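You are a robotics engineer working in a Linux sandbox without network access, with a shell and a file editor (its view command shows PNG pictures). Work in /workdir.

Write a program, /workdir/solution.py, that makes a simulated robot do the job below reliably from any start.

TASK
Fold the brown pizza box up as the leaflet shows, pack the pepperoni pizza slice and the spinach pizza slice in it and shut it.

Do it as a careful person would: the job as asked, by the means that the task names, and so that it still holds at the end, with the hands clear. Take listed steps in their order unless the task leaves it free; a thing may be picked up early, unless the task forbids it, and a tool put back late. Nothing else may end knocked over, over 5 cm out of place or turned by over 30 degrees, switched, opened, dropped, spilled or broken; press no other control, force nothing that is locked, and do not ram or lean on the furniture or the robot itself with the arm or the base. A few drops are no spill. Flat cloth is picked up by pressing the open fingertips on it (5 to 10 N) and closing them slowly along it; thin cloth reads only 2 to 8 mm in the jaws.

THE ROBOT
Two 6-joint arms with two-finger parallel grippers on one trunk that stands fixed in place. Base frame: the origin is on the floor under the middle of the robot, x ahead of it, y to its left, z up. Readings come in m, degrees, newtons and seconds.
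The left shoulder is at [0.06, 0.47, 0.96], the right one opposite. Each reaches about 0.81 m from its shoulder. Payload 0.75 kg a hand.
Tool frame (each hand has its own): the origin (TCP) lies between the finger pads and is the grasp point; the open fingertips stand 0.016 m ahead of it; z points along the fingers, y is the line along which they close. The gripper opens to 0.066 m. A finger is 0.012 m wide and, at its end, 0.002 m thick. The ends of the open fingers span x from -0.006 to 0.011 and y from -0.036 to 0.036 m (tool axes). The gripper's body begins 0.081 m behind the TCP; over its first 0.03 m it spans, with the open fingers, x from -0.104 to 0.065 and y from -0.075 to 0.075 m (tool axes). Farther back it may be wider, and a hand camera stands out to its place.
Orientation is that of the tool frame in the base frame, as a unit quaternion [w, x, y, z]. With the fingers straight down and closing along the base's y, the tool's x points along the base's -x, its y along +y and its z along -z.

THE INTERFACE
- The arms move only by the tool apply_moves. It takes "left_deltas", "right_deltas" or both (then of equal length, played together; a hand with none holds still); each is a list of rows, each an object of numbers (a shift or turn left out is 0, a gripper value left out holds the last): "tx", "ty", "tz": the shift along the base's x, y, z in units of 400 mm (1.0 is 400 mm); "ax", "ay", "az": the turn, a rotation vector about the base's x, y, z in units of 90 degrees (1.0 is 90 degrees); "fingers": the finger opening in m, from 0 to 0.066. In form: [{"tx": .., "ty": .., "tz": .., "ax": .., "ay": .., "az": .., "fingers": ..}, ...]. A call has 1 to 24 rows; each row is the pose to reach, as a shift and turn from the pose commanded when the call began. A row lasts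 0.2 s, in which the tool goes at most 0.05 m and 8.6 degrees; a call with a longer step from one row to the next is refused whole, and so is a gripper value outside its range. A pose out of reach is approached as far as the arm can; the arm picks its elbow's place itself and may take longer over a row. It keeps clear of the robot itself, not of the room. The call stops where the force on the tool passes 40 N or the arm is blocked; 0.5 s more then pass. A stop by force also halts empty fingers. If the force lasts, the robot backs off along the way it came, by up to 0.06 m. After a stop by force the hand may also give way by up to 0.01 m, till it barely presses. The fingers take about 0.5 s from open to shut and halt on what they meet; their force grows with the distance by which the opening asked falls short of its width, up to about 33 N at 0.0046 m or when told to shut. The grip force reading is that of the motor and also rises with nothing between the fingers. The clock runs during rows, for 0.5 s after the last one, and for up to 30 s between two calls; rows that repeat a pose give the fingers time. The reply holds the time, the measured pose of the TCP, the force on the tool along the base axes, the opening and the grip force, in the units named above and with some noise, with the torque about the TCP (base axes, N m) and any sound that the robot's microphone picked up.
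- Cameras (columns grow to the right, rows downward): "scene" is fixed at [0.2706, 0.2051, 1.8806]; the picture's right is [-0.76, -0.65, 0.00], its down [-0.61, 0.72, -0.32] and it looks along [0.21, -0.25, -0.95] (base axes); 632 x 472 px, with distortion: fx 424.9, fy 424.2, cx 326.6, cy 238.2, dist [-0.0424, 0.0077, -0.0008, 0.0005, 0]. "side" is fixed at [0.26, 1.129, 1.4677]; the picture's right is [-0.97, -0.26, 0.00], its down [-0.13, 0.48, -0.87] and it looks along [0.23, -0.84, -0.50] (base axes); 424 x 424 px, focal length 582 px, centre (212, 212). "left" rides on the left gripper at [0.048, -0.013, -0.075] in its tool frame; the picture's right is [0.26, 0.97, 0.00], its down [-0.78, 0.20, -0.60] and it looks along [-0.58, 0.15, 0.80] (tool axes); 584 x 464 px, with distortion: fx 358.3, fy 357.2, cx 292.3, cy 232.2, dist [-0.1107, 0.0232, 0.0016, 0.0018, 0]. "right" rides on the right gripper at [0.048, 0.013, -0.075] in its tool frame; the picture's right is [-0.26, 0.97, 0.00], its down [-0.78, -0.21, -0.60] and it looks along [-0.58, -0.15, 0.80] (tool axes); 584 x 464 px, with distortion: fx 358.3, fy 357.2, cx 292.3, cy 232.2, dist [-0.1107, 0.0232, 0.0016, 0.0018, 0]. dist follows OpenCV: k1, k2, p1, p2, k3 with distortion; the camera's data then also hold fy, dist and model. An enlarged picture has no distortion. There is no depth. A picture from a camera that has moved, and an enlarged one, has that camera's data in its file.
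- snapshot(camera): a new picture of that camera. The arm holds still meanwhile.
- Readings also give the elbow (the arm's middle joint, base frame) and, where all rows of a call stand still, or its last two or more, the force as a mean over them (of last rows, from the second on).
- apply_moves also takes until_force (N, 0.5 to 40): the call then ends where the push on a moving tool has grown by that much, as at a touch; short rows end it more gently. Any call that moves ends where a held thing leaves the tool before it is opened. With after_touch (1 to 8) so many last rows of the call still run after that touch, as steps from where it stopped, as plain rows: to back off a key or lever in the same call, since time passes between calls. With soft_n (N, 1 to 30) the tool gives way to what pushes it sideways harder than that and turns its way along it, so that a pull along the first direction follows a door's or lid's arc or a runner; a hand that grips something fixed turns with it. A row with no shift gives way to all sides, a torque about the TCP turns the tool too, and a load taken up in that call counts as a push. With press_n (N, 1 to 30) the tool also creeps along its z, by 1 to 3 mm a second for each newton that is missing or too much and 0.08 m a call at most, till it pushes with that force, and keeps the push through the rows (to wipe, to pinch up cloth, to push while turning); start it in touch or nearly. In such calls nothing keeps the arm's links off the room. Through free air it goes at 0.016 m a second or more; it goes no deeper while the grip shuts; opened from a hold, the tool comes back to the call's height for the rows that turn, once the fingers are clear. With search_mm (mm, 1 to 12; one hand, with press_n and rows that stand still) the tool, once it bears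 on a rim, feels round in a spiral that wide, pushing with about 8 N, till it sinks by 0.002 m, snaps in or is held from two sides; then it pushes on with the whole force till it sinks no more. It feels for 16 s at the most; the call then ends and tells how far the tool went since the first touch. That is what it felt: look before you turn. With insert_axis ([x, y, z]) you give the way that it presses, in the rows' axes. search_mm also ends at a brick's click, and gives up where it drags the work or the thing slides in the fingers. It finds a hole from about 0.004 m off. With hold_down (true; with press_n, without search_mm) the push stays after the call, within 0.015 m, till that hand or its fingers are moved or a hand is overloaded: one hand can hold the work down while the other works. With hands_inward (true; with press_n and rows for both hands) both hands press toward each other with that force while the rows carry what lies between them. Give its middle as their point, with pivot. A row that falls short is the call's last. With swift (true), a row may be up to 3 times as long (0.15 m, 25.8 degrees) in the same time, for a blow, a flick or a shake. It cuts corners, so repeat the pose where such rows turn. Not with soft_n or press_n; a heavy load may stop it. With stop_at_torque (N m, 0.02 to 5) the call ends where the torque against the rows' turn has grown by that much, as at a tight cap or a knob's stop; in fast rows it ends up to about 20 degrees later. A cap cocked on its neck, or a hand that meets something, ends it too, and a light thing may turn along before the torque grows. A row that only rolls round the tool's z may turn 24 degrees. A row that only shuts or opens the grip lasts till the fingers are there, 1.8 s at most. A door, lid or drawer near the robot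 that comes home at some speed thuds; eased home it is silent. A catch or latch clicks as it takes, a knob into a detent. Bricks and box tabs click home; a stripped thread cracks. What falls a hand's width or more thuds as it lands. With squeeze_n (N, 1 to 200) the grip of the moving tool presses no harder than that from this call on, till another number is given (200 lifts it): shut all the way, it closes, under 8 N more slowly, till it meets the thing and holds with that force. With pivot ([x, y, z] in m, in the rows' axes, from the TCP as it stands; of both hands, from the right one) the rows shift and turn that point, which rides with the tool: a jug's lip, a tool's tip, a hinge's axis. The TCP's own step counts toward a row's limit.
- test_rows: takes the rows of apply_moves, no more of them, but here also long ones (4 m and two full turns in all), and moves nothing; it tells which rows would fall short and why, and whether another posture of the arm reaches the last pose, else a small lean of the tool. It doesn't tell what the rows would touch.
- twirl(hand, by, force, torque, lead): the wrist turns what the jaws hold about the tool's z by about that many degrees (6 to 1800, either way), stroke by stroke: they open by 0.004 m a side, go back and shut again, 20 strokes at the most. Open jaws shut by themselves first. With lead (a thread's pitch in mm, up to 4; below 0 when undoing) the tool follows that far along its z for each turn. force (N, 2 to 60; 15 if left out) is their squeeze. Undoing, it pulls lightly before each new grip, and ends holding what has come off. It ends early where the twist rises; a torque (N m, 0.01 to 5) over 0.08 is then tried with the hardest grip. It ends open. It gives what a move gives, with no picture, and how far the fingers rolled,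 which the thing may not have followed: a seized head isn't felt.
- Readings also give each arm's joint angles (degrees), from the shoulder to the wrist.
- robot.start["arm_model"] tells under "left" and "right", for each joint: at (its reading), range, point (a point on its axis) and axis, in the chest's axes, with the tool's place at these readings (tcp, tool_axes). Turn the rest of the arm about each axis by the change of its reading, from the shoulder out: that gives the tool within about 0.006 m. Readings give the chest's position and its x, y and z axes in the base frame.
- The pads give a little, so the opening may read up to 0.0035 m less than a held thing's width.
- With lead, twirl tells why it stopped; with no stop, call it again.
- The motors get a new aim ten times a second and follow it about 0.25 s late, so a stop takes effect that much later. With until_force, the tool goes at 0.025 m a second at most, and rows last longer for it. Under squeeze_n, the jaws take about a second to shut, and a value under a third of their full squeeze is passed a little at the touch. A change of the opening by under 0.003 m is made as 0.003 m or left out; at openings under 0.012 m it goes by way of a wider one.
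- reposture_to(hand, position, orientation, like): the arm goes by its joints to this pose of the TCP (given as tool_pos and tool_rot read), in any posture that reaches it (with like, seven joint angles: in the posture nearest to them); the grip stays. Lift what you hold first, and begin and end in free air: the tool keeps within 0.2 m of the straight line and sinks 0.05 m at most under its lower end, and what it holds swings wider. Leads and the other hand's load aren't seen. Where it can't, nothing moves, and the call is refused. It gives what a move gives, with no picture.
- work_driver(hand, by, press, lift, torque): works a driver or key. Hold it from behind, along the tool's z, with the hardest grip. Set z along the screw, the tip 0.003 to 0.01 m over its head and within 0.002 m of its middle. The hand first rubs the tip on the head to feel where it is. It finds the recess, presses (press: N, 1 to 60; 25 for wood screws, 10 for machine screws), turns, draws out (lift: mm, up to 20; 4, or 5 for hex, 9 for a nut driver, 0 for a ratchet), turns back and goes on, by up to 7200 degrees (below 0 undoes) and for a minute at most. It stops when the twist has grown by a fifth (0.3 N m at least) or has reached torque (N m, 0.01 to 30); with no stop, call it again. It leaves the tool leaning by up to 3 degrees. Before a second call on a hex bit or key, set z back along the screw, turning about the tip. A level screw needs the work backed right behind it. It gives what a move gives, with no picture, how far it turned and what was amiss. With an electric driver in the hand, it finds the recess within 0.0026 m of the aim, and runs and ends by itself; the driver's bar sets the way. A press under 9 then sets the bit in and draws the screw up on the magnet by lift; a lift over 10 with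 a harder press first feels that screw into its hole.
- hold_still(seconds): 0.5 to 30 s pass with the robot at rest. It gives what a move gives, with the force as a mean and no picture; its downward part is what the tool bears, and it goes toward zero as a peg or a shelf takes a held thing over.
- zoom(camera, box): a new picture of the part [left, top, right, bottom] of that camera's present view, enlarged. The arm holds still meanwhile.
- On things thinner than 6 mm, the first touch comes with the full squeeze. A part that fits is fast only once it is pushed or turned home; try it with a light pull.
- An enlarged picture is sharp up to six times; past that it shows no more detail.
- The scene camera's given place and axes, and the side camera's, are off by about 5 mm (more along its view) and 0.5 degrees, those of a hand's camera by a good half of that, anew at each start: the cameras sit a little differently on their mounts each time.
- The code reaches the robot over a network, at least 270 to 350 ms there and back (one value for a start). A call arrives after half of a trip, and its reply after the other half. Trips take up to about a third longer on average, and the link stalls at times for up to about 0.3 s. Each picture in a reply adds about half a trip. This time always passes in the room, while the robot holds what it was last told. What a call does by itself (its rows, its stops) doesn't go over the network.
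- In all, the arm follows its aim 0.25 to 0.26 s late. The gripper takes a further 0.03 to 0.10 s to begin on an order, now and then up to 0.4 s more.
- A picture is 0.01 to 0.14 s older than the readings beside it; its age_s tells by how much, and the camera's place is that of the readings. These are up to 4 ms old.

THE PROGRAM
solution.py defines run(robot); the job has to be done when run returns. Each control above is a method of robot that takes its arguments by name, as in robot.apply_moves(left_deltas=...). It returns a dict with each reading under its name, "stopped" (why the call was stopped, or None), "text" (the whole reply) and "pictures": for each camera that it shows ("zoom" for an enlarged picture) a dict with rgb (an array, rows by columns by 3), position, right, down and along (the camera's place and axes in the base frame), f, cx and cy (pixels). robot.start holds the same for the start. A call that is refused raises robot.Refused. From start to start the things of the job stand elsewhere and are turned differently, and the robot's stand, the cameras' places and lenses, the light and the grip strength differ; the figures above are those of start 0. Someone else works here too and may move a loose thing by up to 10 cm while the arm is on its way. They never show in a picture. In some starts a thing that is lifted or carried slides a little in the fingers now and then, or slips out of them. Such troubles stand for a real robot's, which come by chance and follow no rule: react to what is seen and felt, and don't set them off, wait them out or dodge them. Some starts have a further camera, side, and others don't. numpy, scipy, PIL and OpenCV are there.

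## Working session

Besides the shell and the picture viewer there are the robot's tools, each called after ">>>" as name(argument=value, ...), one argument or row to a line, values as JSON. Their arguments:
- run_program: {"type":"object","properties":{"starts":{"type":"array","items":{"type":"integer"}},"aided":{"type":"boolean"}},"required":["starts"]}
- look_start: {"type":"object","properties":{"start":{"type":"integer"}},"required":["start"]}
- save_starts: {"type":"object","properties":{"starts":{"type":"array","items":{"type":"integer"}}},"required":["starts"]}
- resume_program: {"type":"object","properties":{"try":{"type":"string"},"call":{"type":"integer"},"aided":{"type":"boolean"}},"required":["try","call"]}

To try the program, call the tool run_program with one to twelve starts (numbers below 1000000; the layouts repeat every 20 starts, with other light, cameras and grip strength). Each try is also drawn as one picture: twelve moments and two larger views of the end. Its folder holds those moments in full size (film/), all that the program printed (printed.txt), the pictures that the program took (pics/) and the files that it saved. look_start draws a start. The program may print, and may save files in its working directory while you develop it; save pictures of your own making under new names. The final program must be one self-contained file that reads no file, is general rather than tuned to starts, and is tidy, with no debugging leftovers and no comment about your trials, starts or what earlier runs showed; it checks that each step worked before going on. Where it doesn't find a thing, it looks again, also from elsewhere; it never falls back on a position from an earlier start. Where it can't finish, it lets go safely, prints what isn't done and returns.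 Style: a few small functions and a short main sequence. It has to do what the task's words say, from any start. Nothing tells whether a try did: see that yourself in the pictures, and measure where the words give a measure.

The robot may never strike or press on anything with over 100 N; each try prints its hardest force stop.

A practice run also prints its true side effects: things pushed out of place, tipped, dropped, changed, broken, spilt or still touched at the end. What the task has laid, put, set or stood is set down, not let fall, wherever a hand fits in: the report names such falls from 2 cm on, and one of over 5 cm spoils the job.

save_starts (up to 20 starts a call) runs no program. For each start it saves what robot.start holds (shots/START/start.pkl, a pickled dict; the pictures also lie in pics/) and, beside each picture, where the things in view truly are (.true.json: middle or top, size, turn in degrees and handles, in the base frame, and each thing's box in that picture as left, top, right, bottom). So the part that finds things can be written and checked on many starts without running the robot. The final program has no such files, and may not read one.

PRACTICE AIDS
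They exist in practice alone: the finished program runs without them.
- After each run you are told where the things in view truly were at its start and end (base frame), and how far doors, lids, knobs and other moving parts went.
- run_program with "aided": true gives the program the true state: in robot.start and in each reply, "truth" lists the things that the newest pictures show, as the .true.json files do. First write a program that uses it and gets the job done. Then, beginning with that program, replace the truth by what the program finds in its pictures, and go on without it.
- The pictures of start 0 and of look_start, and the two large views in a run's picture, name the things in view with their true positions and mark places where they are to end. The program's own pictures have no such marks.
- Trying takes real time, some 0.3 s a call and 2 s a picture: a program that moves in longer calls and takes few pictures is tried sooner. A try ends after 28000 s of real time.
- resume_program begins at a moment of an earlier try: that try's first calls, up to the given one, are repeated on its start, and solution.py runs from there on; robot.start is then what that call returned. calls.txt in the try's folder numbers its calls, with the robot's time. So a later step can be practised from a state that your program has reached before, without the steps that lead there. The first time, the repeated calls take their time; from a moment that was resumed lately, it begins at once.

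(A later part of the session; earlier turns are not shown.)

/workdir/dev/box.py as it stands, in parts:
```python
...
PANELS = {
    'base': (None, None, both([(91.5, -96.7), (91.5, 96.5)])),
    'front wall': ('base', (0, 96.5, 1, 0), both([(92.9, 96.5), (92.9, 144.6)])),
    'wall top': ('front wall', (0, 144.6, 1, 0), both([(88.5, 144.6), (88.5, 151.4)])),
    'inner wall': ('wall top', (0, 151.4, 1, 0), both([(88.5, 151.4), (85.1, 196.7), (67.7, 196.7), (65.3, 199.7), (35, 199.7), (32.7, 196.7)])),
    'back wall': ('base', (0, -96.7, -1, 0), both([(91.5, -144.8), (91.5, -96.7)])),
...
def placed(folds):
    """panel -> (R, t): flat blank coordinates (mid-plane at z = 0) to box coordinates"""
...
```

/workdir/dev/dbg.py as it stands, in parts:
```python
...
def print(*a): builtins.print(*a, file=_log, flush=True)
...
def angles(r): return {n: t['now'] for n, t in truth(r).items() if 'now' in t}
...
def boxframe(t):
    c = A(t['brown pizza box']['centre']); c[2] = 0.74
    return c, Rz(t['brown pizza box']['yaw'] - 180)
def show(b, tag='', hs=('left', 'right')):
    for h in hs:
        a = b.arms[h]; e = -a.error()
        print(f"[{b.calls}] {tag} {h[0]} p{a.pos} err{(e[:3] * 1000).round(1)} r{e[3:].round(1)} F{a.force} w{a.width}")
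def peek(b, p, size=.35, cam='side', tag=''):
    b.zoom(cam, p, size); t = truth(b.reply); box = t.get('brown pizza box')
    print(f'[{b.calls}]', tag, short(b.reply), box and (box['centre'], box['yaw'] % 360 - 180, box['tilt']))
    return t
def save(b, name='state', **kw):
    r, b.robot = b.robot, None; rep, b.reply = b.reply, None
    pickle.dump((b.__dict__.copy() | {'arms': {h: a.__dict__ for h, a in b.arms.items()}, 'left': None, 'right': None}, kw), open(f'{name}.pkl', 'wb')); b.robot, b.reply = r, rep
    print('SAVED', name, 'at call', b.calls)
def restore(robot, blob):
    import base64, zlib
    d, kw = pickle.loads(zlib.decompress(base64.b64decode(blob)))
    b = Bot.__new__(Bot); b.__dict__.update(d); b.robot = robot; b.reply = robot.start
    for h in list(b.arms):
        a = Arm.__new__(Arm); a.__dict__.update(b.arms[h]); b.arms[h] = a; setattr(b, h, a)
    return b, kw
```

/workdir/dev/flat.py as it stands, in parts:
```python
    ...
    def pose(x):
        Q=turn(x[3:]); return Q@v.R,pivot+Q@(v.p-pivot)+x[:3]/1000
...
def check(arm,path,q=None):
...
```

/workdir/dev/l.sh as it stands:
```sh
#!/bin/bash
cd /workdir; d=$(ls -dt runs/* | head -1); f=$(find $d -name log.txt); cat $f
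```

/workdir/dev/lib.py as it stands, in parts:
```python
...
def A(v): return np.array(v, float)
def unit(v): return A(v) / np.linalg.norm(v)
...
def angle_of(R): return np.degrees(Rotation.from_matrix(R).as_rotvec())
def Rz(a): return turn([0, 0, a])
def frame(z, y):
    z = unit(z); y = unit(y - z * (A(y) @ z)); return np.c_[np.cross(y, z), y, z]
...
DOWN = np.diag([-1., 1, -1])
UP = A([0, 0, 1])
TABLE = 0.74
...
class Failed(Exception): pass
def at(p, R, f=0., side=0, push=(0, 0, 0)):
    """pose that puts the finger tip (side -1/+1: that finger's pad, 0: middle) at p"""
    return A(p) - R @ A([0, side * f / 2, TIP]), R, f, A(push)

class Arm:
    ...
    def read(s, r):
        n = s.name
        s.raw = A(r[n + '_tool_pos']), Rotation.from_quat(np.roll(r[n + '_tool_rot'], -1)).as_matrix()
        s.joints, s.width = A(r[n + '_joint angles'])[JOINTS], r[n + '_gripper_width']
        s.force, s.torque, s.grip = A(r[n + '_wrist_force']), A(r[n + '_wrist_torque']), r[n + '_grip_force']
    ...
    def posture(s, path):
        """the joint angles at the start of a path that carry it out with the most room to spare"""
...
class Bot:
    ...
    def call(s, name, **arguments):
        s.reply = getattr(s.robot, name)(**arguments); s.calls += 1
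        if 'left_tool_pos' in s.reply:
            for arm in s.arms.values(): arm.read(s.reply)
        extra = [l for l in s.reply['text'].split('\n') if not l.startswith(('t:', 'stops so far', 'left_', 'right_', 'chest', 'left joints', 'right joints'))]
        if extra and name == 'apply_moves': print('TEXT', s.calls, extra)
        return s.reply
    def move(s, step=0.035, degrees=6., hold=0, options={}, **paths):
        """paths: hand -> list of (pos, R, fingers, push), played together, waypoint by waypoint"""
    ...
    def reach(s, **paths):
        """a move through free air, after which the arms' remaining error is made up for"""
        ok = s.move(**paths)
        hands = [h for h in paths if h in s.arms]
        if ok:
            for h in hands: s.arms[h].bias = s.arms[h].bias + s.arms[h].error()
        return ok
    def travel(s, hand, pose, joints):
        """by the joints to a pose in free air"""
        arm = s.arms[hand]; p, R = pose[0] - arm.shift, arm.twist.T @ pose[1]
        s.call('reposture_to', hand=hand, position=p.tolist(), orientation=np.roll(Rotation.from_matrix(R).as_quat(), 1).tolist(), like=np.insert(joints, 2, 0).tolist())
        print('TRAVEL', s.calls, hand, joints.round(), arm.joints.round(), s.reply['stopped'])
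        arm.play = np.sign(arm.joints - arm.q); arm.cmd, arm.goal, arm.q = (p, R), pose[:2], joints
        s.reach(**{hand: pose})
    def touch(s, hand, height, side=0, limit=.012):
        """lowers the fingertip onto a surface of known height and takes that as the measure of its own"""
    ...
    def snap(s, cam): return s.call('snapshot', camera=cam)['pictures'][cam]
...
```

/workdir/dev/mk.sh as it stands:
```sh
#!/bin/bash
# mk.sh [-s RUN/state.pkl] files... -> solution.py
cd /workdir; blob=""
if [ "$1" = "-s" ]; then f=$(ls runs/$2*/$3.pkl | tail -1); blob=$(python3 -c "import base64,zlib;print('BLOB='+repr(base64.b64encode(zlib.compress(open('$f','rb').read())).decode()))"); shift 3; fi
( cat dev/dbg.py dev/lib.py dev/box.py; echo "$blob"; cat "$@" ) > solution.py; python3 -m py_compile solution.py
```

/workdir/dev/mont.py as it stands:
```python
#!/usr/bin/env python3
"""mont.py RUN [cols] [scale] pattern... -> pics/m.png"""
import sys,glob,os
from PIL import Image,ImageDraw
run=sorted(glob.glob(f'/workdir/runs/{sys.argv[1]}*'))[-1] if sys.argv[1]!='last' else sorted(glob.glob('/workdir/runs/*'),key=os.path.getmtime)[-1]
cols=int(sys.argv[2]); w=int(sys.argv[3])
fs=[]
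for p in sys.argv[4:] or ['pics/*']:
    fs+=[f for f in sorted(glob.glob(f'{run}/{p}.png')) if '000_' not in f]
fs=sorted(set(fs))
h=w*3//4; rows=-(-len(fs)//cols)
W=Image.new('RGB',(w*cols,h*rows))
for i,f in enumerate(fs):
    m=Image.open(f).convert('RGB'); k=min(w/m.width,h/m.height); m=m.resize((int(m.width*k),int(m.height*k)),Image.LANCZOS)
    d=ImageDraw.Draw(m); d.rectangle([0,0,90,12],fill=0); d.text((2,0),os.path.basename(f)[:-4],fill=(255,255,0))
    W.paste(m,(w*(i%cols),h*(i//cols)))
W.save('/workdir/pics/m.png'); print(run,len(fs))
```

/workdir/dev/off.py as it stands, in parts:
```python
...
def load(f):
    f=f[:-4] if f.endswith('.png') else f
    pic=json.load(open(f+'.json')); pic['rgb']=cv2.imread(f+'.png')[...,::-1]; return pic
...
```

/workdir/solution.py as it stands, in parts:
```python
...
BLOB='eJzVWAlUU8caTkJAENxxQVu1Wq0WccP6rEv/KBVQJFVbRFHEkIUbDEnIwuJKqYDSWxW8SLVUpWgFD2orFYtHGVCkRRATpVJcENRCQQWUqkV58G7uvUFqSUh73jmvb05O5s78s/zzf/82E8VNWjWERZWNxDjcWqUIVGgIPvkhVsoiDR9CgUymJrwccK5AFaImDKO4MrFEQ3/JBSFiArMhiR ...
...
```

View /workdir/start0/pics/000_scene.png

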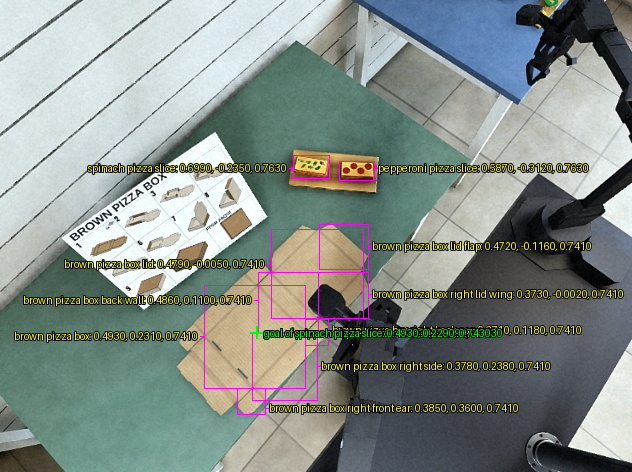

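View /workdir/start0/pics/000_side.png

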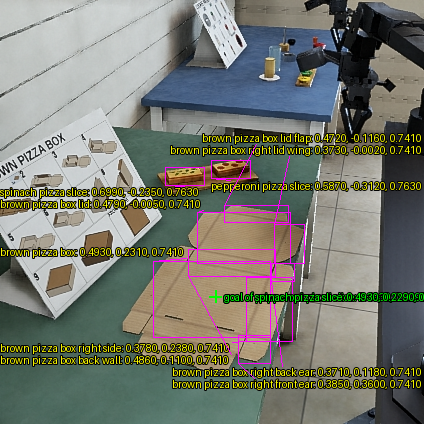

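```bash
cd /workdir; ls pics start0/pics shots/12 shots/12/pics; cat shots/12/pics/*scene.true.json | head -150; cat runs/018*/log.txt 2>/dev/null || find runs/018* -name log.txt | xargs cat
```

```text
pics:
a.png
all.png
b.png
m.png
n.png
rect.png

shots/12:
pics
start.pkl

shots/12/pics:
000_left.json
000_left.png
000_left.true.json
000_right.json
000_right.png
000_right.true.json
000_scene.json
000_scene.png
000_scene.true.json
000_side.json
000_side.png
000_side.true.json

start0/pics:
000_left.json
000_left.png
000_right.json
000_right.png
000_scene.json
000_scene.png
000_side.json
000_side.png
{"time_s": 0.0, "things": [{"name": "brown pizza box", "centre": [0.466, 0.235, 0.741], "size": [0.183, 0.193, 0.003], "yaw": -179.0, "tilt": 0, "foot_top_z": [0.74, 0.743], "box": [163, 230, 266, 334]}, {"name": "pepperoni pizza slice", "centre": [0.537, -0.281, 0.763], "size": [0.052, 0.1, 0.022], "yaw": -80.0, "tilt": 0, "foot_top_z": [0.752, 0.773], "box": [438, 183, 478, 235]}, {"name": "brown pizza box inside", "top": [0.466, 0.233, 0.743], "size": [0.156, 0.156], "yaw": -179.0}, {"name": "spinach pizza slice", "centre": [0.672, -0.264, 0.763], "size": [0.052, 0.1, 0.022], "yaw": -87.0, "tilt": 0, "foot_top_z": [0.752, 0.773], "box": [421, 125, 455, 174]}, {"name": "brown pizza box right back ear", "centre": [0.354, 0.111, 0.741], "handles": [[0.358, 0.091, 0.741]], "moves": "turns", "axis": [-1.0, -0.03, 0.0], "pivot": [0.352, 0.138, 0.741], "now": 0.0, "shut_open": [90.0, 0.0]}, {"name": "brown pizza box right side", "centre": [0.35, 0.232, 0.741], "moves": "turns", "axis": [-0.03, 1.0, 0.0], "pivot": [0.374, 0.232, 0.741], "now": 0.0, "shut_open": [90.0, 0.0], "box": [175, 329, 197, 357]}, {"name": "brown pizza box back wall", "centre": [0.469, 0.114, 0.741], "moves":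 "turns", "axis": [-1.0, -0.03, 0.0], "pivot": [0.468, 0.138, 0.741], "now": -0.0, "shut_open": [90.0, 0.0], "box": [255, 226, 292, 317]}, {"name": "brown pizza box right lid wing", "centre": [0.366, -0.008, 0.741], "handles": [[0.353, -0.019, 0.741]], "moves": "turns", "axis": [-0.03, 1.0, 0.0], "pivot": [0.385, -0.004, 0.741], "now": 0.0, "shut_open": [90.0, 0.0], "box": [300, 296, 377, 325]}, {"name": "brown pizza box lid", "centre": [0.472, -0.002, 0.741], "moves": "turns", "axis": [-1.0, -0.03, 0.0], "pivot": [0.47, 0.09, 0.741], "now": 0.0, "shut_open": [90.0, 0.0], "box": [278, 213, 381, 308]}, {"name": "brown pizza box right front ear", "centre": [0.347, 0.354, 0.741], "handles": [[0.351, 0.377, 0.741]], "moves": "turns", "axis": [1.0, 0.03, 0.0], "pivot": [0.347, 0.325, 0.741], "now": -0.0, "shut_open": [90.0, 0.0], "box": [147, 334, 179, 359]}, {"name": "brown pizza box left back ear", "centre": [0.584, 0.117, 0.741], "handles": [[0.575, 0.097, 0.741]], "moves": "turns", "axis": [-1.0, -0.03, 0.0], "pivot": [0.585, 0.144, 0.741], "now": 0.0, "shut_open": [90.0, 0.0], "box": [251, 206, 280, 229]}, {"name": "brown pizza box front wall", "centre": [0.463, 0.355, 0.741], "moves": "turns", "axis": [1.0, 0.03, 0.0], "pivot": [0.463, 0.331, 0.741], "now": -0.0, "shut_open": [90.0, 0.0], "box": [141, 246, 175, 338]}, {"name": "brown pizza box left side", "centre": [0.582, 0.237, 0.741], "moves": "turns", "axis": [0.03, -1.0, 0.0], "pivot": [0.557, 0.237, 0.741], "now": 0.0, "shut_open": [90.0, 0.0], "box": [163, 209, 255, 246]}, {"name": "brown pizza box wall top", "centre": [0.462, 0.383, 0.741], "moves": "turns", "axis": [1.0, 0.03, 0.0], "pivot": [0.462, 0.379, 0.741], "now": -0.0, "shut_open": [90.0, 0.0], "box": [138, 251, 150, 337]}, {"name": "brown pizza box left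 lid wing", "centre": [0.578, -0.002, 0.741], "handles": [[0.591, -0.013, 0.741]], "moves": "turns", "axis": [0.03, -1.0, 0.0], "pivot": [0.559, 0.0, 0.741], "now": 0.0, "shut_open": [90.0, 0.0], "box": [282, 197, 361, 227]}, {"name": "brown pizza box lid flap", "centre": [0.475, -0.113, 0.741], "handles": [[0.475, -0.125, 0.741]], "moves": "turns", "axis": [-1.0, -0.03, 0.0], "pivot": [0.474, -0.093, 0.741], "now": 0.0, "shut_open": [90.0, 0.0], "box": [366, 215, 399, 292]}]}posture left 0 1.69
TRAVEL 13 left [ 71.  15. 132. -69.  46.  42.] [ 71.  16. 132. -68.  47.  41.] None
TEXT 15 ["left hand out of reach, approached as far as the arm can: row 1 (row 1: the arm would meet the robot's body; short by 0.01 m and 0.0 degrees)"]
TEXT 16 ["left hand out of reach, approached as far as the arm can: row 1 (row 1: the arm would meet the robot's body; short by 0.025 m and 0.0 degrees)"]
[16]  l p[0.2985 0.1985 0.8212] err[-33.1  -0.6  74. ] r[ 0.4 -0.5  0.1] F[ 0.9 -1.   3.4] w0.0601
[18] shut l p[0.3362 0.203  0.7583] err[-2.5  3.5  1.2] r[-0.   0.2 -0.2] F[ 0.7 -3.2 -3.4] w0.0023
[19]  rs=43.3 ([0.433, 0.235, 0.742], 3.0, 0)
[21] bent l p[0.3494 0.2021 0.7625] err[-4.8  1.8 -1. ] r[-0.2  0.3 -1.3] F[-7.1  5.7  5.3] w0.0023
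[22]  rs=87.3 ([0.437, 0.234, 0.741], 2.0, 0)
[23] 90 l p[0.3496 0.2019 0.7625] err[-4.6  1.6 -1. ] r[-0.2  0.3 -1.3] F[-7.   4.7  5.2] w0.0023
[24]  rs=87.6 ([0.437, 0.234, 0.741], 2.0, 0)
[27]  rs=50.8 ([0.435, 0.236, 0.741], 3.0, 0)
[28] 100 l p[0.3559 0.2009 0.7645] err[-2.2  0.4  1.3] r[-0.7 -0.4 -1.3] F[-4.8  3.5  7. ] w0.0021
[29]  rs=97.0 ([0.44, 0.234, 0.741], 2.0, 0)
[32]  rs=57.3 ([0.441, 0.236, 0.742], 3.0, 0)
[33] 110 l p[0.3592 0.2017 0.7633] err[-2.6  1.   1.1] r[-0.8  0.1 -1.2] F[-7.1  4.1  5.5] w0.0021
[34]  rs=107.9 ([0.439, 0.235, 0.741], 2.0, 0)
[37]  rs=63.3 ([0.444, 0.236, 0.742], 2.0, 0)
[38] 118 l p[0.3607 0.2025 0.7606] err[-3.9  1.7 -0.3] r[-0.6 -0.1 -1.2] F[-7.3  4.1  5.2] w0.0021
[39]  rs=115.7 ([0.439, 0.237, 0.741], 2.0, 0)
[42]  rs=72.8 ([0.442, 0.236, 0.741], 2.0, 0)
[44]  rs=72.5 ([0.443, 0.236, 0.741], 2.0, 0)
[46]  rs=64.4 ([0.444, 0.237, 0.742], 2.0, 0)
[47]  rs=64.4 ([0.444, 0.237, 0.742], 2.0, 0)
SAVED s2 at call 47
```

```bash
cd /workdir
cat > dev/job.py <<'E'
EDGE = 0.35
class Box:
    def __init__(s): s.c, s.yaw, s.folds = A([0, 0, TABLE]), 0., {n: 0. for n in PANELS if n != 'base'}
    def set(s, c=None, yaw=None, folds={}):
        new = Box(); new.c, new.yaw, new.folds = s.c if c is None else A([c[0], c[1], TABLE]), s.yaw if yaw is None else yaw, s.folds | folds
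        return new
    def place(s, panel='base'):
        R, t = placed(s.folds)[panel]
        return Rz(s.yaw) @ R, s.c + Rz(s.yaw) @ t
    def point(s, X, Y, Z=0.): return s.c + Rz(s.yaw) @ A([X, Y, Z]) / 1000
    def hold(s, panel, angle, xy, along, flip):
        """the pose of fingers that lie on both faces of a panel at this angle, their tips at xy, pointing along"""
        R, t = s.set(folds={panel: angle}).place(panel)
        return t + R @ A([*xy, 0]) / 1000, frame(R @ A([*along, 0]), flip * R[:, 2])

def look(b, box, tag=''):
    t = peek(b, box.point(0, -85, 20), .7, 'scene', tag)
    if 'brown pizza box' in t: box.c, B = boxframe(t); box.yaw += (angle_of(B)[2] - box.yaw + 180) % 360 - 180
    box.folds.update(angles(b.reply))
    if 'side' in b.cams: t = peek(b, box.point(0, -50, 20), .5, 'side', tag); box.folds.update(angles(b.reply))

def lifted(pose, dz, back=0.): return (pose[0] + dz * UP - back * pose[1][:, 2],) + tuple(pose[1:3]) + (np.zeros(3),)

def begin(b, hand, *options):
    """goes to the start of the path, among these, that suits the arm best"""
    arm = b.arms[hand]
    (score, joints), k = max(((arm.posture(path), k) for k, path in enumerate(options)), key=lambda x: x[0][0])
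    print('posture', hand, k, round(score, 2))
    if joints is None: raise Failed('out of reach')
    b.travel(hand, options[k][0], joints)
    return k

def drag(b, box, shift):
    R = frame(-UP, Rz(box.yaw) @ A([1, 0, 0]))
    down = at(box.point(0, 0, 3), R, .04)
    b.reach(left=[lifted(down, .03), lifted(down, .01)], step=.02); b.touch('left', TABLE + .003)
    push = A([0, 0, -7])
    b.move(left=[down[:3] + (push,), (down[0] + shift, R, None, push + 3 * unit(shift))], step=.012); show(b, 'drag', ['left'])
    b.reach(left=lifted((b.left.pos, R, None), .1))

def side_path(box, name, flip, Y, over):
    k = 1 if 'left' in name else -1
    grip = lambda a, X=97.5: box.hold(name, a, (k * X, Y), (-k, 0), flip)
    R, steep = grip(45)[1], grip(58)[1]
    outside = box.point(k * 149, Y)
    approach = [at(outside + z * UP, steep, .06, -flip) for z in (.07, .015, -.012)]
    closing = [at(grip(a, 139.6)[0] + .042 * R[:, 2] - flip * gap * R[:, 1], R, w, -flip) for a, w, gap in ((0, .06, .008), (0, .046, .002), (8, .036, .002), (16, .026, .002), (26, .015, .002))] + [at(*grip(45))]
    return approach, closing, [at(*grip(a)) for a in np.linspace(45, over, 12)]

def fold_side(b, box, name, Y=-40, over=138):
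    paths = [side_path(box, name, flip, Y, over) for flip in (1, -1)]
    k = begin(b, 'left', *(sum(p, []) for p in paths)); approach, closing, bending = paths[k]
    b.reach(left=approach[1]); show(b, '', ['left'])
    b.move(left=approach[2:] + closing[:1], step=.012); show(b, '', ['left']); b.snap('left')
    b.move(left=closing, step=.004, hold=3, options=dict(squeeze_n=24)); show(b, 'shut', ['left']); peek(b, closing[0][0], .3)
    b.move(left=bending, degrees=4, hold=2); show(b, 'bent', ['left']); peek(b, closing[0][0], .3)
    return (1, -1)[k]

def turning(box, to, n=12):
    """places of the blank on its way round, its middle keeping near the table's edge"""
    start, end = box.point(0, -85), to.point(0, -85)
    for f in np.linspace(0, 1, n + 1):
        yaw = box.yaw + f * (to.yaw - box.yaw); middle = start + f * (end - start)
        middle[0] += (EDGE + .03 - middle[0]) * min(1, 4 * f, 4 - 4 * f)
        yield box.set(middle + Rz(yaw) @ A([0, .085, 0]), yaw)
E
cat > dev/e10.py <<'E'
def run(robot):
    b,k=restore(robot,BLOB); box=Box(); box.__dict__=k['box']
    flip=fold_side(b,box,'right side',over=128)
    g=lambda a,bx=box,X=97.5: at(*bx.hold('right side',a,(-X,-40),(1,0),flip))
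    def rest(a):
        b.move(left=g(a),degrees=5); b.move(left=(None,None,.05),hold=2); peek(b,g(a)[0],.3,tag='REST'); b.move(left=(None,None,0.),hold=3)
    rest(80)
    b.move(left=[g(100),g(128)],degrees=4); peek(b,g(90)[0],.3); b.call('hold_still',seconds=20); rest(80)
    b.move(left=[g(100),g(120),g(134),g(142,X=103)],degrees=4); show(b,'142',['left']); peek(b,g(90)[0],.3); rest(88)
    look(b,box); save(b,'s2',box=box.__dict__,flip=flip)
    path=[g(90,bx) for bx in turning(box,box.set((.44,.08),-180))]
    print(check(b.left,path))
E
dev/mk.sh -s 016 s1 dev/flat.py dev/job.py dev/e10.py
```

```text
(no output)
```

>>> resume_program(
  try="016_start12",
  call=12,
  aided=true,
)

```text
start 12: the program ran to its end; ended at 93 s after 29 calls; force stops 0; side effects: pizza box right side is still touched; picture: runs/019_start12/film.png
truly, at the start (base frame, m): brown pizza box middle [0.466, 0.235, 0.741], turned -179.0 degrees; pepperoni pizza slice middle [0.537, -0.281, 0.763], turned -80.0 degrees; brown pizza box inside top [0.466, 0.233, 0.743], turned -179.0 degrees; spinach pizza slice middle [0.672, -0.264, 0.763], turned -87.0 degrees; brown pizza box right back ear middle [0.354, 0.111, 0.741], turned to 0.0 degrees (shut 90.0, open 0.0); brown pizza box right side middle [0.35, 0.232, 0.741], turned to 0.0 degrees (shut 90.0, open 0.0); brown pizza box back wall middle [0.469, 0.114, 0.741], turned to -0.0 degrees (shut 90.0, open 0.0); brown pizza box right lid wing middle [0.366, -0.008, 0.741], turned to 0.0 degrees (shut 90.0, open 0.0); brown pizza box lid middle [0.472, -0.002, 0.741], turned to 0.0 degrees (shut 90.0, open 0.0); brown pizza box right front ear middle [0.347, 0.354, 0.741], turned to -0.0 degrees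 (shut 90.0, open 0.0); brown pizza box left back ear middle [0.584, 0.117, 0.741], turned to 0.0 degrees (shut 90.0, open 0.0); brown pizza box front wall middle [0.463, 0.355, 0.741], turned to -0.0 degrees (shut 90.0, open 0.0); brown pizza box left side middle [0.582, 0.237, 0.741], turned to 0.0 degrees (shut 90.0, open 0.0); brown pizza box wall top middle [0.462, 0.383, 0.741], turned to -0.0 degrees (shut 90.0, open 0.0); brown pizza box left lid wing middle [0.578, -0.002, 0.741], turned to 0.0 degrees (shut 90.0, open 0.0); brown pizza box lid flap middle [0.475, -0.113, 0.741], turned to 0.0 degrees (shut 90.0, open 0.0)
truly, at the end (base frame, m): brown pizza box middle [0.44, 0.239, 0.742], turned -176.0 degrees; pepperoni pizza slice middle [0.537, -0.281, 0.763], turned -80.0 degrees; brown pizza box inside top [0.441, 0.237, 0.743], turned -176.0 degrees; spinach pizza slice middle [0.672, -0.264, 0.763], turned -87.0 degrees; brown pizza box right side middle [0.348, 0.233, 0.766], turned to 87.8 degrees (shut 90.0, open 0.0); brown pizza box right back ear middle [0.355, 0.113, 0.765], turned to -1.2 degrees (shut 90.0, open 0.0); brown pizza box back wall middle [0.448, 0.118, 0.741], turned to 0.0 degrees (shut 90.0, open 0.0); brown pizza box right front ear middle [0.34, 0.355, 0.766], turned to -1.2 degrees (shut 90.0, open 0.0); brown pizza box front wall middle [0.433, 0.36, 0.742], turned to -0.0 degrees (shut 90.0, open 0.0); brown pizza box right lid wing middle [0.35, -0.007, 0.742], turned to 0.0 degrees (shut 90.0, open 0.0); brown pizza box left side middle [0.556, 0.246, 0.742], turned to 1.0 degrees (shut 90.0, open 0.0); brown pizza box lid middle [0.456, 0.003, 0.741], turned to -0.0 degrees (shut 90.0, open 0.0); brown pizza box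 wall top middle [0.431, 0.387, 0.742], turned to 0.0 degrees (shut 90.0, open 0.0); brown pizza box left back ear middle [0.563, 0.126, 0.742], turned to 0.5 degrees (shut 90.0, open 0.0); brown pizza box inner wall middle [0.429, 0.414, 0.742], turned to 0.0 degrees (shut 90.0, open 0.0); brown pizza box left front ear middle [0.548, 0.369, 0.742], turned to 0.1 degrees (shut 90.0, open 0.0)
truly, parts that move: brown pizza box right back ear turns from 90 (shut) to 0 (open) degrees: 0 at the start, -2.9 to 0.2 on the way, -1.2 at the end; brown pizza box right side turns from 90 (shut) to 0 (open) degrees: 0 at the start, 0 to 135.9 on the way, 87.8 at the end; brown pizza box back wall turns from 90 (shut) to 0 (open) degrees: -0 at the start, -0 to 0.6 on the way, 0 at the end; brown pizza box right lid wing turns from 90 (shut) to 0 (open) degrees: 0 at the start, 0 to 0 on the way, 0 at the end; brown pizza box lid turns from 90 (shut) to 0 (open) degrees: 0 at the start, 0 to 0 on the way, -0 at the end; brown pizza box right front ear turns from 90 (shut) to 0 (open) degrees: -0 at the start, -2.9 to -0 on the way, -1.2 at the end; brown pizza box left back ear turns from 90 (shut) to 0 (open) degrees: 0 at the start, 0 to 0.5 on the way, 0.5 at the end; brown pizza box front wall turns from 90 (shut) to 0 (open) degrees: -0 at the start, -0 to 0.1 on the way, -0 at the end
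```

```bash
cd /workdir; dev/l.sh; python3 dev/mont.py last 4 400
```

```text
posture left 0 0.98
TRAVEL 13 left [ 63.  14. 126. -49.  39.  16.] [ 62.  15. 125. -48.  40.  16.] None
[15]  l p[0.3138 0.1899 0.7856] err[-0.5  1.7  1.1] r[0.2 0.  0.2] F[ 0.6 -3.7  3.2] w0.0601
[16]  l p[0.3413 0.1897 0.7382] err[ 0.7  0.2 -0.5] r[-0.1 -0.   0. ] F[-3.1  5.4  4.4] w0.0601
[18] shut l p[0.3405 0.1901 0.7573] err[1.3 0.6 0.2] r[-0.1 -0.2 -0. ] F[ 0.9 -3.6 -2.9] w0.0023
[19]  ls=0.7 rs=43.0 ([0.434, 0.235, 0.742], 3.0, 0)
[21] bent l p[0.3669 0.1881 0.7592] err[-1.4 -2.9  0.4] r[-0.4  0.1 -0.7] F[-9.4  5.1  5.5] w0.0025
[22]  ls=1.1 rs=121.7 ([0.442, 0.235, 0.742], 2.0, 0)
[25] REST ls=1.1 rs=67.0 ([0.439, 0.238, 0.742], 4.0, 0)
[28]  ls=1.1 rs=126.2 ([0.44, 0.237, 0.741], 3.0, 0)
[32] REST ls=1.0 rs=75.2 ([0.439, 0.238, 0.741], 4.0, 0)
[34] 142 l p[0.3751 0.1871 0.7591] err[-1.3 -4.3  0.7] r[-0.1 -0.1 -0.6] F[-13.2   6.8   9. ] w0.0025
[35]  ls=1.0 rbe=-2.9 rfe=-2.9 rs=135.9 ([0.444, 0.236, 0.742], 3.0, 0)
[38] REST ls=1.0 rbe=-1.2 rfe=-1.2 rs=78.3 ([0.44, 0.239, 0.741], 4.0, 0)
[40]  ls=1.0 rbe=-1.2 rfe=-1.2 rs=87.8 ([0.44, 0.239, 0.742], 4.0, 0)
[41]  ls=1.0 rbe=-1.2 rfe=-1.2 rs=87.8 ([0.44, 0.239, 0.742], 4.0, 0)
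SAVED s2 at call 41
[[  43.   30.  108.    1.   42.  -42.    0.]
 [  41.   28.  114.    1.   39.  -59.    0.]
 [  39.   26.  118.    1.   37.  -76.    0.]
 [  37.   25.  119.    1.   37.  -93.    0.]
 [  34.   27.  115.    1.   39. -112.    0.]
 [  32.   30.  110.    1.   41. -130.    0.]
 [  31.   33.  103.    0.   45. -146.    0.]
 [  31.   37.   96.    0.   48. -161.    0.]
 [  32.   40.   88.    0.   52. -175.    1.]
 [  36.   43.   83.   -8.   53. -175.   28.]
 [  40.   46.   79.  -17.   51. -175.   59.]
 [  43.   46.   83.  -30.   41. -175.   87.]
 [  44.   46.   89.  -46.   27. -175.  109.]]
/workdir/runs/019_start12 11
```

```bash
cd /workdir; cat > dev/e11.py <<'E'
def run(robot):
    b,k=restore(robot,BLOB); box=Box(); box.__dict__=k['box']; flip=k['flip']
    g=lambda a,bx=box,X=97.5: at(*bx.hold('right side',a,(-X,-40),(1,0),flip))
    def rest(a,tag):
        b.move(left=g(a),degrees=5); b.move(left=(None,None,.05),hold=2); peek(b,g(a)[0],.3,tag='REST '+tag); b.move(left=(None,None,0.),hold=3)
    for s in (30,90):
        b.move(left=[g(100),g(120),g(134)],degrees=4); peek(b,g(90)[0],.3); show(b,'',['left'])
        for i in range(s//30): b.call('hold_still',seconds=30); show(b,'',['left'])
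        peek(b,g(90)[0],.3); rest(88,str(s))
    for i in range(4): b.move(left=[g(100),g(120),g(134),g(110),g(80)],degrees=6)
    rest(88,'cycles')
    b.move(left=g(50),degrees=5); peek(b,g(90)[0],.3); rest(80,'back to 50')
E
dev/mk.sh -s 019 s2 dev/flat.py dev/job.py dev/e11.py
```

```text
(no output)
```

>>> resume_program(
  try="019_start12",
  call=41,
  aided=true,
)

```text
start 12: the program ran to its end; ended at 282 s after 32 calls; force stops 0; side effects: pizza box right side is still touched; picture: runs/020_start12/film.png
truly, at the start (base frame, m): brown pizza box middle [0.466, 0.235, 0.741], turned -179.0 degrees; pepperoni pizza slice middle [0.537, -0.281, 0.763], turned -80.0 degrees; brown pizza box inside top [0.466, 0.233, 0.743], turned -179.0 degrees; spinach pizza slice middle [0.672, -0.264, 0.763], turned -87.0 degrees; brown pizza box right back ear middle [0.354, 0.111, 0.741], turned to 0.0 degrees (shut 90.0, open 0.0); brown pizza box right side middle [0.35, 0.232, 0.741], turned to 0.0 degrees (shut 90.0, open 0.0); brown pizza box back wall middle [0.469, 0.114, 0.741], turned to -0.0 degrees (shut 90.0, open 0.0); brown pizza box right lid wing middle [0.366, -0.008, 0.741], turned to 0.0 degrees (shut 90.0, open 0.0); brown pizza box lid middle [0.472, -0.002, 0.741], turned to 0.0 degrees (shut 90.0, open 0.0); brown pizza box right front ear middle [0.347, 0.354, 0.741], turned to -0.0 degrees (shut 90.0, open 0.0); brown pizza box left back ear middle [0.584, 0.117, 0.741], turned to 0.0 degrees (shut 90.0, open 0.0); brown pizza box front wall middle [0.463, 0.355, 0.741], turned to -0.0 degrees (shut 90.0, open 0.0); brown pizza box left side middle [0.582, 0.237, 0.741], turned to 0.0 degrees (shut 90.0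, open 0.0); brown pizza box wall top middle [0.462, 0.383, 0.741], turned to -0.0 degrees (shut 90.0, open 0.0); brown pizza box left lid wing middle [0.578, -0.002, 0.741], turned to 0.0 degrees (shut 90.0, open 0.0); brown pizza box lid flap middle [0.475, -0.113, 0.741], turned to 0.0 degrees (shut 90.0, open 0.0)
truly, at the end (base frame, m): brown pizza box middle [0.436, 0.243, 0.742], turned -176.0 degrees; pepperoni pizza slice middle [0.537, -0.281, 0.763], turned -80.0 degrees; brown pizza box inside top [0.436, 0.241, 0.743], turned -176.0 degrees; spinach pizza slice middle [0.672, -0.264, 0.763], turned -87.0 degrees; brown pizza box right side middle [0.34, 0.236, 0.765], turned to 79.7 degrees (shut 90.0, open 0.0); brown pizza box right back ear middle [0.348, 0.116, 0.765], turned to -1.0 degrees (shut 90.0, open 0.0); brown pizza box back wall middle [0.444, 0.122, 0.742], turned to 0.1 degrees (shut 90.0, open 0.0); brown pizza box right front ear middle [0.332, 0.358, 0.765], turned to -0.9 degrees (shut 90.0, open 0.0); brown pizza box front wall middle [0.428, 0.363, 0.742], turned to 0.0 degrees (shut 90.0, open 0.0); brown pizza box right lid wing middle [0.346, -0.003, 0.742], turned to 0.0 degrees (shut 90.0, open 0.0); brown pizza box lid middle [0.451, 0.007, 0.742], turned to 0.0 degrees (shut 90.0, open 0.0); brown pizza box left side middle [0.551, 0.25, 0.742], turned to 0.8 degrees (shut 90.0, open 0.0); brown pizza box wall top middle [0.426, 0.39, 0.742], turned to 0.0 degrees (shut 90.0, open 0.0); brown pizza box left back ear middle [0.559, 0.13, 0.742], turned to 0.4 degrees (shut 90.0, open 0.0); brown pizza box inner wall middle [0.425, 0.417, 0.742], turned to 0.0 degrees (shut 90.0, open 0.0); brown pizza box left front ear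 middle [0.543, 0.372, 0.742], turned to 0.1 degrees (shut 90.0, open 0.0)
truly, parts that move: brown pizza box right back ear turns from 90 (shut) to 0 (open) degrees: 0 at the start, -2.9 to 0.2 on the way, -1 at the end; brown pizza box right side turns from 90 (shut) to 0 (open) degrees: 0 at the start, 0 to 135.9 on the way, 79.7 at the end; brown pizza box back wall turns from 90 (shut) to 0 (open) degrees: -0 at the start, -0 to 0.6 on the way, 0.1 at the end; brown pizza box right lid wing turns from 90 (shut) to 0 (open) degrees: 0 at the start, 0 to 0 on the way, 0 at the end; brown pizza box lid turns from 90 (shut) to 0 (open) degrees: 0 at the start, 0 to 0 on the way, 0 at the end; brown pizza box right front ear turns from 90 (shut) to 0 (open) degrees: -0 at the start, -2.9 to -0 on the way, -0.9 at the end; brown pizza box left back ear turns from 90 (shut) to 0 (open) degrees: 0 at the start, 0 to 0.5 on the way, 0.4 at the end; brown pizza box front wall turns from 90 (shut) to 0 (open) degrees: -0 at the start, -0 to 0.1 on the way, 0 at the end
```

```bash
cd /workdir; dev/l.sh
```

```text
[43]  ls=1.0 rbe=-1.2 rfe=-1.1 rs=132.6 ([0.436, 0.241, 0.741], 4.0, 0)
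[43]  l p[0.3666 0.1906 0.7594] err[-0.2 -3.2  2.1] r[-0.6 -0.2 -0.3] F[-9.1  5.7  9.9] w0.0021
[44]  l p[0.367  0.1904 0.7592] err[ 0.2 -3.4  1.9] r[-0.8  0.2 -0.3] F[-2.   1.5  7.2] w0.0021
[45]  ls=1.0 rbe=-1.1 rfe=-1.1 rs=133.2 ([0.437, 0.241, 0.741], 4.0, 0)
[48] REST 30 ls=1.0 rbe=-1.1 rfe=-1.1 rs=78.3 ([0.436, 0.241, 0.742], 4.0, 0)
[51]  ls=0.9 rbe=-1.1 rfe=-1.1 rs=133.0 ([0.436, 0.241, 0.741], 4.0, 0)
[51]  l p[0.3661 0.1909 0.7595] err[-0.7 -2.9  2.2] r[-0.4  0.1 -0.3] F[-10.1   5.9   9.5] w0.0021
[52]  l p[0.3669 0.1903 0.7593] err[ 0.1 -3.5  2. ] r[-0.5  0.3 -0.2] F[-3.4  1.4  8.7] w0.0021
[53]  l p[0.3671 0.1902 0.7592] err[ 0.3 -3.6  1.9] r[-0.5  0.3 -0.2] F[-1.7  1.3  9. ] w0.0021
[54]  l p[0.3672 0.1901 0.7592] err[ 0.4 -3.7  1.9] r[-0.6  0.3 -0.1] F[-1.2  0.8  8. ] w0.0021
[55]  ls=0.8 rbe=-1.0 rfe=-1.0 rs=133.4 ([0.436, 0.241, 0.741], 4.0, 0)
[58] REST 90 ls=0.8 rbe=-1.0 rfe=-1.0 rs=78.4 ([0.435, 0.242, 0.742], 4.0, 0)
[66] REST cycles ls=0.8 rbe=-1.0 rfe=-1.0 rs=78.4 ([0.435, 0.241, 0.741], 4.0, 0)
[69]  ls=0.8 rbe=-1.0 rfe=-0.9 rs=53.6 ([0.432, 0.244, 0.744], 5.0, 2)
[72] REST back to 50 ls=0.8 rbe=-1.0 rfe=-0.9 rs=78.4 ([0.436, 0.242, 0.741], 4.0, 0)
```

```bash
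cd /workdir
python3 - <<'E'
import re
s=open('dev/job.py').read()
s=s.replace('''    arm = b.arms[hand]
    (score, joints), k''','''    arm = b.arms[hand]
    options = [[lifted(path[0], max(0, CLEAR - path[0][0][2]))] + path for path in options]
    if arm.pos[2] < CLEAR - .005: b.reach(**{hand: (arm.pos + (CLEAR - arm.pos[2]) * UP,)})
    (score, joints), k''').replace("EDGE = 0.35","EDGE = 0.35\nCLEAR = 0.88")
s+='''
def park(b, hand):
    k = 1 if hand == 'left' else -1
    begin(b, hand, [(A([.3, k * .55, .95]), DOWN, None)])

def grasp(b, hand, squeeze, *options):
    """takes a panel between the fingers, at the first pose of the path that suits the arm best, and returns the rest of it"""
    k = begin(b, hand, *([lifted(path[0], 0, .07)] + path for path in options)); path = options[k]
    b.reach(**{hand: lifted(path[0][:2] + (.04,), 0, .05)}); b.snap(hand)
    b.move(**{hand: path[0][:2]}, step=.02); show(b, 'down', [hand])
    b.move(**{hand: (None, None, 0.)}, options=dict(squeeze_n=squeeze), hold=4); show(b, 'shut', [hand])
    return path[1:]

def release(b, hand, width=.03):
    arm = b.arms[hand]
    b.move(**{hand: (None, None, width)}, hold=2)
    b.reach(**{hand: lifted(arm.goal + (None,), 0, .06)}, step=.025)

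def slide(b, box, hand, wall, Y, places):
    k = 1 if 'left' in wall else -1
    path = grasp(b, hand, 24, *([at(*place.hold(wall, 84, (k * 108, Y), (-k, 0), flip)) for place in places] for flip in (1, -1)))
    b.move(**{hand: path}, step=.02, degrees=5, hold=1); show(b, 'slid', [hand])
    release(b, hand)

def fold_ear(b, box, hand, ear, over=150):
    k, j = 1 if 'left' in ear else -1, 1 if 'front' in ear else -1
    box = box.set(folds={ear.split()[0] + ' side': 84})
    angles = [box.folds[ear]] + list(np.linspace(box.folds[ear] + 5, over, 15)) + list(np.linspace(over, .58 * over, 5))
    path = grasp(b, hand, 24, *([at(*box.hold(ear, a, (k * 116, j * 128), (-k, 0), flip)) for a in angles] for flip in (1, -1)))
    b.move(**{hand: path[:15]}, degrees=6, hold=2); show(b, 'bent', [hand]); peek(b, path[0][0], .4)
    b.move(**{hand: path[15:]}, degrees=6)
    release(b, hand, .02)
'''
open('dev/job.py','w').write(s)
E
cat > dev/e12.py <<'E'
def run(robot):
    b,k=restore(robot,BLOB); box=Box(); box.__dict__=k['box']
    release(b,'left'); look(b,box)
    slide(b,box,'left','right side',-50,list(turning(box,box.set((.40,.09),-208),14)))
    box=box.set((.40,.09),-208)
    park(b,'left'); look(b,box); save(b,'s3',box=box.__dict__)
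    fold_side(b,box,'left side',Y=-30,over=140)
    b.move(left=at(*box.hold('left side',80,(97.5,-30),(-1,0),np.sign(b.left.rot[:,1]@box.set(folds={'left side':140}).place('left side')[0][:,2]))))
    release(b,'left'); park(b,'left'); look(b,box); save(b,'s4',box=box.__dict__)
    fold_ear(b,box,'left','left back ear'); look(b,box)
    fold_ear(b,box,'left','right back ear'); park(b,'left'); look(b,box); save(b,'s5',box=box.__dict__)
E
dev/mk.sh -s 019 s2 dev/flat.py dev/job.py dev/e12.py
```

```text
(no output)
```

>>> resume_program(
  try="019_start12",
  call=41,
  aided=true,
)

```text
start 12: the program crashed; ended at 99 s after 5 calls; force stops 0; side effects: none; picture: runs/021_start12/film.png
truly, at the start (base frame, m): brown pizza box middle [0.466, 0.235, 0.741], turned -179.0 degrees; pepperoni pizza slice middle [0.537, -0.281, 0.763], turned -80.0 degrees; brown pizza box inside top [0.466, 0.233, 0.743], turned -179.0 degrees; spinach pizza slice middle [0.672, -0.264, 0.763], turned -87.0 degrees; brown pizza box right back ear middle [0.354, 0.111, 0.741], turned to 0.0 degrees (shut 90.0, open 0.0); brown pizza box right side middle [0.35, 0.232, 0.741], turned to 0.0 degrees (shut 90.0, open 0.0); brown pizza box back wall middle [0.469, 0.114, 0.741], turned to -0.0 degrees (shut 90.0, open 0.0); brown pizza box right lid wing middle [0.366, -0.008, 0.741], turned to 0.0 degrees (shut 90.0, open 0.0); brown pizza box lid middle [0.472, -0.002, 0.741], turned to 0.0 degrees (shut 90.0, open 0.0); brown pizza box right front ear middle [0.347, 0.354, 0.741], turned to -0.0 degrees (shut 90.0, open 0.0); brown pizza box left back ear middle [0.584, 0.117, 0.741], turned to 0.0 degrees (shut 90.0, open 0.0); brown pizza box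 front wall middle [0.463, 0.355, 0.741], turned to -0.0 degrees (shut 90.0, open 0.0); brown pizza box left side middle [0.582, 0.237, 0.741], turned to 0.0 degrees (shut 90.0, open 0.0); brown pizza box wall top middle [0.462, 0.383, 0.741], turned to -0.0 degrees (shut 90.0, open 0.0); brown pizza box left lid wing middle [0.578, -0.002, 0.741], turned to 0.0 degrees (shut 90.0, open 0.0); brown pizza box lid flap middle [0.475, -0.113, 0.741], turned to 0.0 degrees (shut 90.0, open 0.0)
truly, at the end (base frame, m): brown pizza box middle [0.44, 0.239, 0.741], turned -176.0 degrees; pepperoni pizza slice middle [0.537, -0.281, 0.763], turned -80.0 degrees; brown pizza box inside top [0.441, 0.237, 0.743], turned -176.0 degrees; spinach pizza slice middle [0.672, -0.264, 0.763], turned -87.0 degrees; brown pizza box right side middle [0.344, 0.233, 0.765], turned to 78.3 degrees (shut 90.0, open 0.0); brown pizza box right back ear middle [0.351, 0.113, 0.765], turned to -1.2 degrees (shut 90.0, open 0.0); brown pizza box back wall middle [0.448, 0.118, 0.741], turned to -0.0 degrees (shut 90.0, open 0.0); brown pizza box right front ear middle [0.336, 0.355, 0.765], turned to -1.2 degrees (shut 90.0, open 0.0); brown pizza box front wall middle [0.433, 0.36, 0.741], turned to -0.0 degrees (shut 90.0, open 0.0); brown pizza box right lid wing middle [0.35, -0.007, 0.742], turned to 0.0 degrees (shut 90.0, open 0.0); brown pizza box wall top middle [0.431, 0.387, 0.741], turned to 0.0 degrees (shut 90.0, open 0.0); brown pizza box lid middle [0.456, 0.003, 0.741], turned to 0.0 degrees (shut 90.0, open 0.0); brown pizza box left side middle [0.556, 0.246, 0.742], turned to 1.0 degrees (shut 90.0, open 0.0); brown pizza box left back ear middle [0.563, 0.126, 0.742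], turned to 0.5 degrees (shut 90.0, open 0.0); brown pizza box inner wall middle [0.429, 0.414, 0.742], turned to 0.0 degrees (shut 90.0, open 0.0); brown pizza box left front ear middle [0.548, 0.369, 0.742], turned to 0.1 degrees (shut 90.0, open 0.0)
truly, parts that move: brown pizza box right back ear turns from 90 (shut) to 0 (open) degrees: 0 at the start, -1.2 to 0 on the way, -1.2 at the end; brown pizza box right side turns from 90 (shut) to 0 (open) degrees: 0 at the start, 0 to 87.8 on the way, 78.3 at the end; brown pizza box back wall turns from 90 (shut) to 0 (open) degrees: -0 at the start, -0 to -0 on the way, -0 at the end; brown pizza box right lid wing turns from 90 (shut) to 0 (open) degrees: 0 at the start, 0 to 0 on the way, 0 at the end; brown pizza box lid turns from 90 (shut) to 0 (open) degrees: 0 at the start, 0 to 0 on the way, 0 at the end; brown pizza box right front ear turns from 90 (shut) to 0 (open) degrees: -0 at the start, -1.2 to -0 on the way, -1.2 at the end; brown pizza box left back ear turns from 90 (shut) to 0 (open) degrees: 0 at the start, 0 to 0.5 on the way, 0.5 at the end; brown pizza box front wall turns from 90 (shut) to 0 (open) degrees: -0 at the start, -0 to -0 on the way, -0 at the end
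Traceback (most recent call last):
  File "solution.py", line 399, in run
    slide(b,box,'left','right side',-50,list(turning(box,box.set((.40,.09),-208),14)))
    ~~~~~^^^^^^^^^^^^^^^^^^^^^^^^^^^^^^^^^^^^^^^^^^^^^^^^^^^^^^^^^^^^^^^^^^^^^^^^^^^^^
  File "solution.py", line 384, in slide
    path = grasp(b, hand, 24, *([at(*place.hold(wall, 84, (k * 108, Y), (-k, 0), flip)) for place in places] for flip in (1, -1)))
  File "solution.py", line 371, in grasp
    k = begin(b, hand, *([lifted(path[0], 0, .07)] + path for path in options)); path = options[k]
  File "solution.py", line 327, in begin
    if joints is None: raise Failed('out of reach')
                       ^^^^^^^^^^^^^^^^^^^^^^^^^^^^
<run_path>.Failed: out of reach
```

```bash
cd /workdir; dev/l.sh; python3 dev/mont.py last 5 320
```

```text
[44]  ls=1.0 rbe=-1.2 rfe=-1.2 rs=78.3 ([0.44, 0.239, 0.741], 4.0, 0)
[45]  ls=1.0 rbe=-1.2 rfe=-1.2 rs=78.3 ([0.44, 0.239, 0.741], 4.0, 0)
posture left 0 -inf
/workdir/runs/021_start12 3
```

View /workdir/pics/m.png

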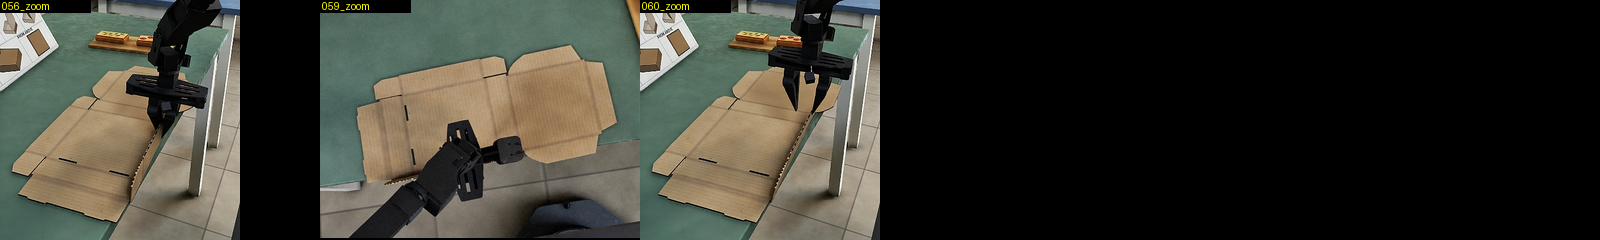

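```bash
cd /workdir; cat > dev/mock.py <<'E'
#!/usr/bin/env python3
"""kinematic dry run of solution.py (look/peek are no-ops)"""
import os,sys,pickle,builtins,numpy as np
os.chdir('/tmp'); G={'__name__':'sol'}; exec(open('/workdir/solution.py').read(),G)
from scipy.spatial.transform import Rotation
quiet=len(sys.argv)>1 and sys.argv[1]=='q'
G['print']=lambda *a: None if quiet and not str(a[0]).startswith('posture') else builtins.print(*a)
G['look']=lambda *a,**k: None; G['peek']=lambda *a,**k: {}; G['save']=lambda *a,**k: None; G['show']=lambda *a,**k: None
for n in ('sight','calflat'): G[n]=lambda *a,**k: None
Bot=G['Bot']; Bot.snap=lambda s,c: None
Bot.touch=lambda s,*a,**k: None
def call(s,name,**k):
    s.calls+=1; s.reply={'stopped':None,'text':''}
    for h,a in s.arms.items():
        if name=='reposture_to' and k['hand']==h:
            a.raw=np.array(k['position']),Rotation.from_quat(np.roll(k['orientation'],-1)).as_matrix(); a.joints=np.delete(k['like'],2)
        if h+'_deltas' in k:
            a.raw=a.goal[0]-a.shift,a.twist.T@a.goal[1]; a.joints=a.q; a.width=max(a.fingers,.002)
            w=a.raw[0]-.2*a.raw[1][:,2]
            if w[0]<.18 and abs(w[1])<.4: builtins.print('WRIST near body',s.calls,h,w)
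    return s.reply
Bot.call=call
class R: start=pickle.load(open('/workdir/shots/12/start.pkl','rb'))
G['run'](R); builtins.print('mock ok')
E
chmod +x dev/mock.py
python3 - <<'E'
s=open('dev/job.py').read()
s=s.replace("place.hold(wall, 84, (k * 108, Y), (-k, 0), flip)) for place in places] for flip in (1, -1)))","place.hold(wall, a, (k * 108, Y), (-k, 0), flip)) for a, place in [(82, box)] + [(96, p) for p in places]] for flip in (1, -1)))")
s=s.replace("show(b, 'slid', [hand])\n    release(b, hand)","show(b, 'slid', [hand])\n    release(b, hand, .05); box.c, box.yaw = places[-1].c, places[-1].yaw")
open('dev/job.py','w').write(s)
E
sed -i '/box=box.set((.40,.09),-208)$/d' dev/e12.py
dev/mk.sh -s 019 s2 dev/flat.py dev/job.py dev/e12.py; dev/mock.py
```

```text
posture left 1 1.89
TRAVEL 45 left [ 49.  14. 109.  -7.  54. 149.] [ 49.  14. 109.  -7.  54. 149.] None
posture left 0 1.87
TRAVEL 56 left [-19. -15. 128.  -0.  68. -17.] [-19. -15. 128.  -0.  68. -17.] None
posture left 0 0.14
TRAVEL 58 left [ 59.   1. 133. -41.  25. -22.] [ 59.   1. 133. -41.  25. -22.] None
posture left 0 1.91
TRAVEL 69 left [-19. -15. 128.  -0.  68. -17.] [-19. -15. 128.  -0.  68. -17.] None
posture left 1 1.89
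TRAVEL 71 left [ 35.  10. 114.  -1.  51.  99.] [ 35.  10. 114.  -1.  51.  99.] None
posture left 0 -infTraceback (most recent call last):
  File "/workdir/dev/mock.py", line 24, in <module>
    G['run'](R); builtins.print('mock ok')
    ~~~~~~~~^^^
  File "<string>", line 405, in run
  File "<string>", line 392, in fold_ear
  File "<string>", line 371, in grasp
  File "<string>", line 327, in begin
sol.Failed: out of reach
```

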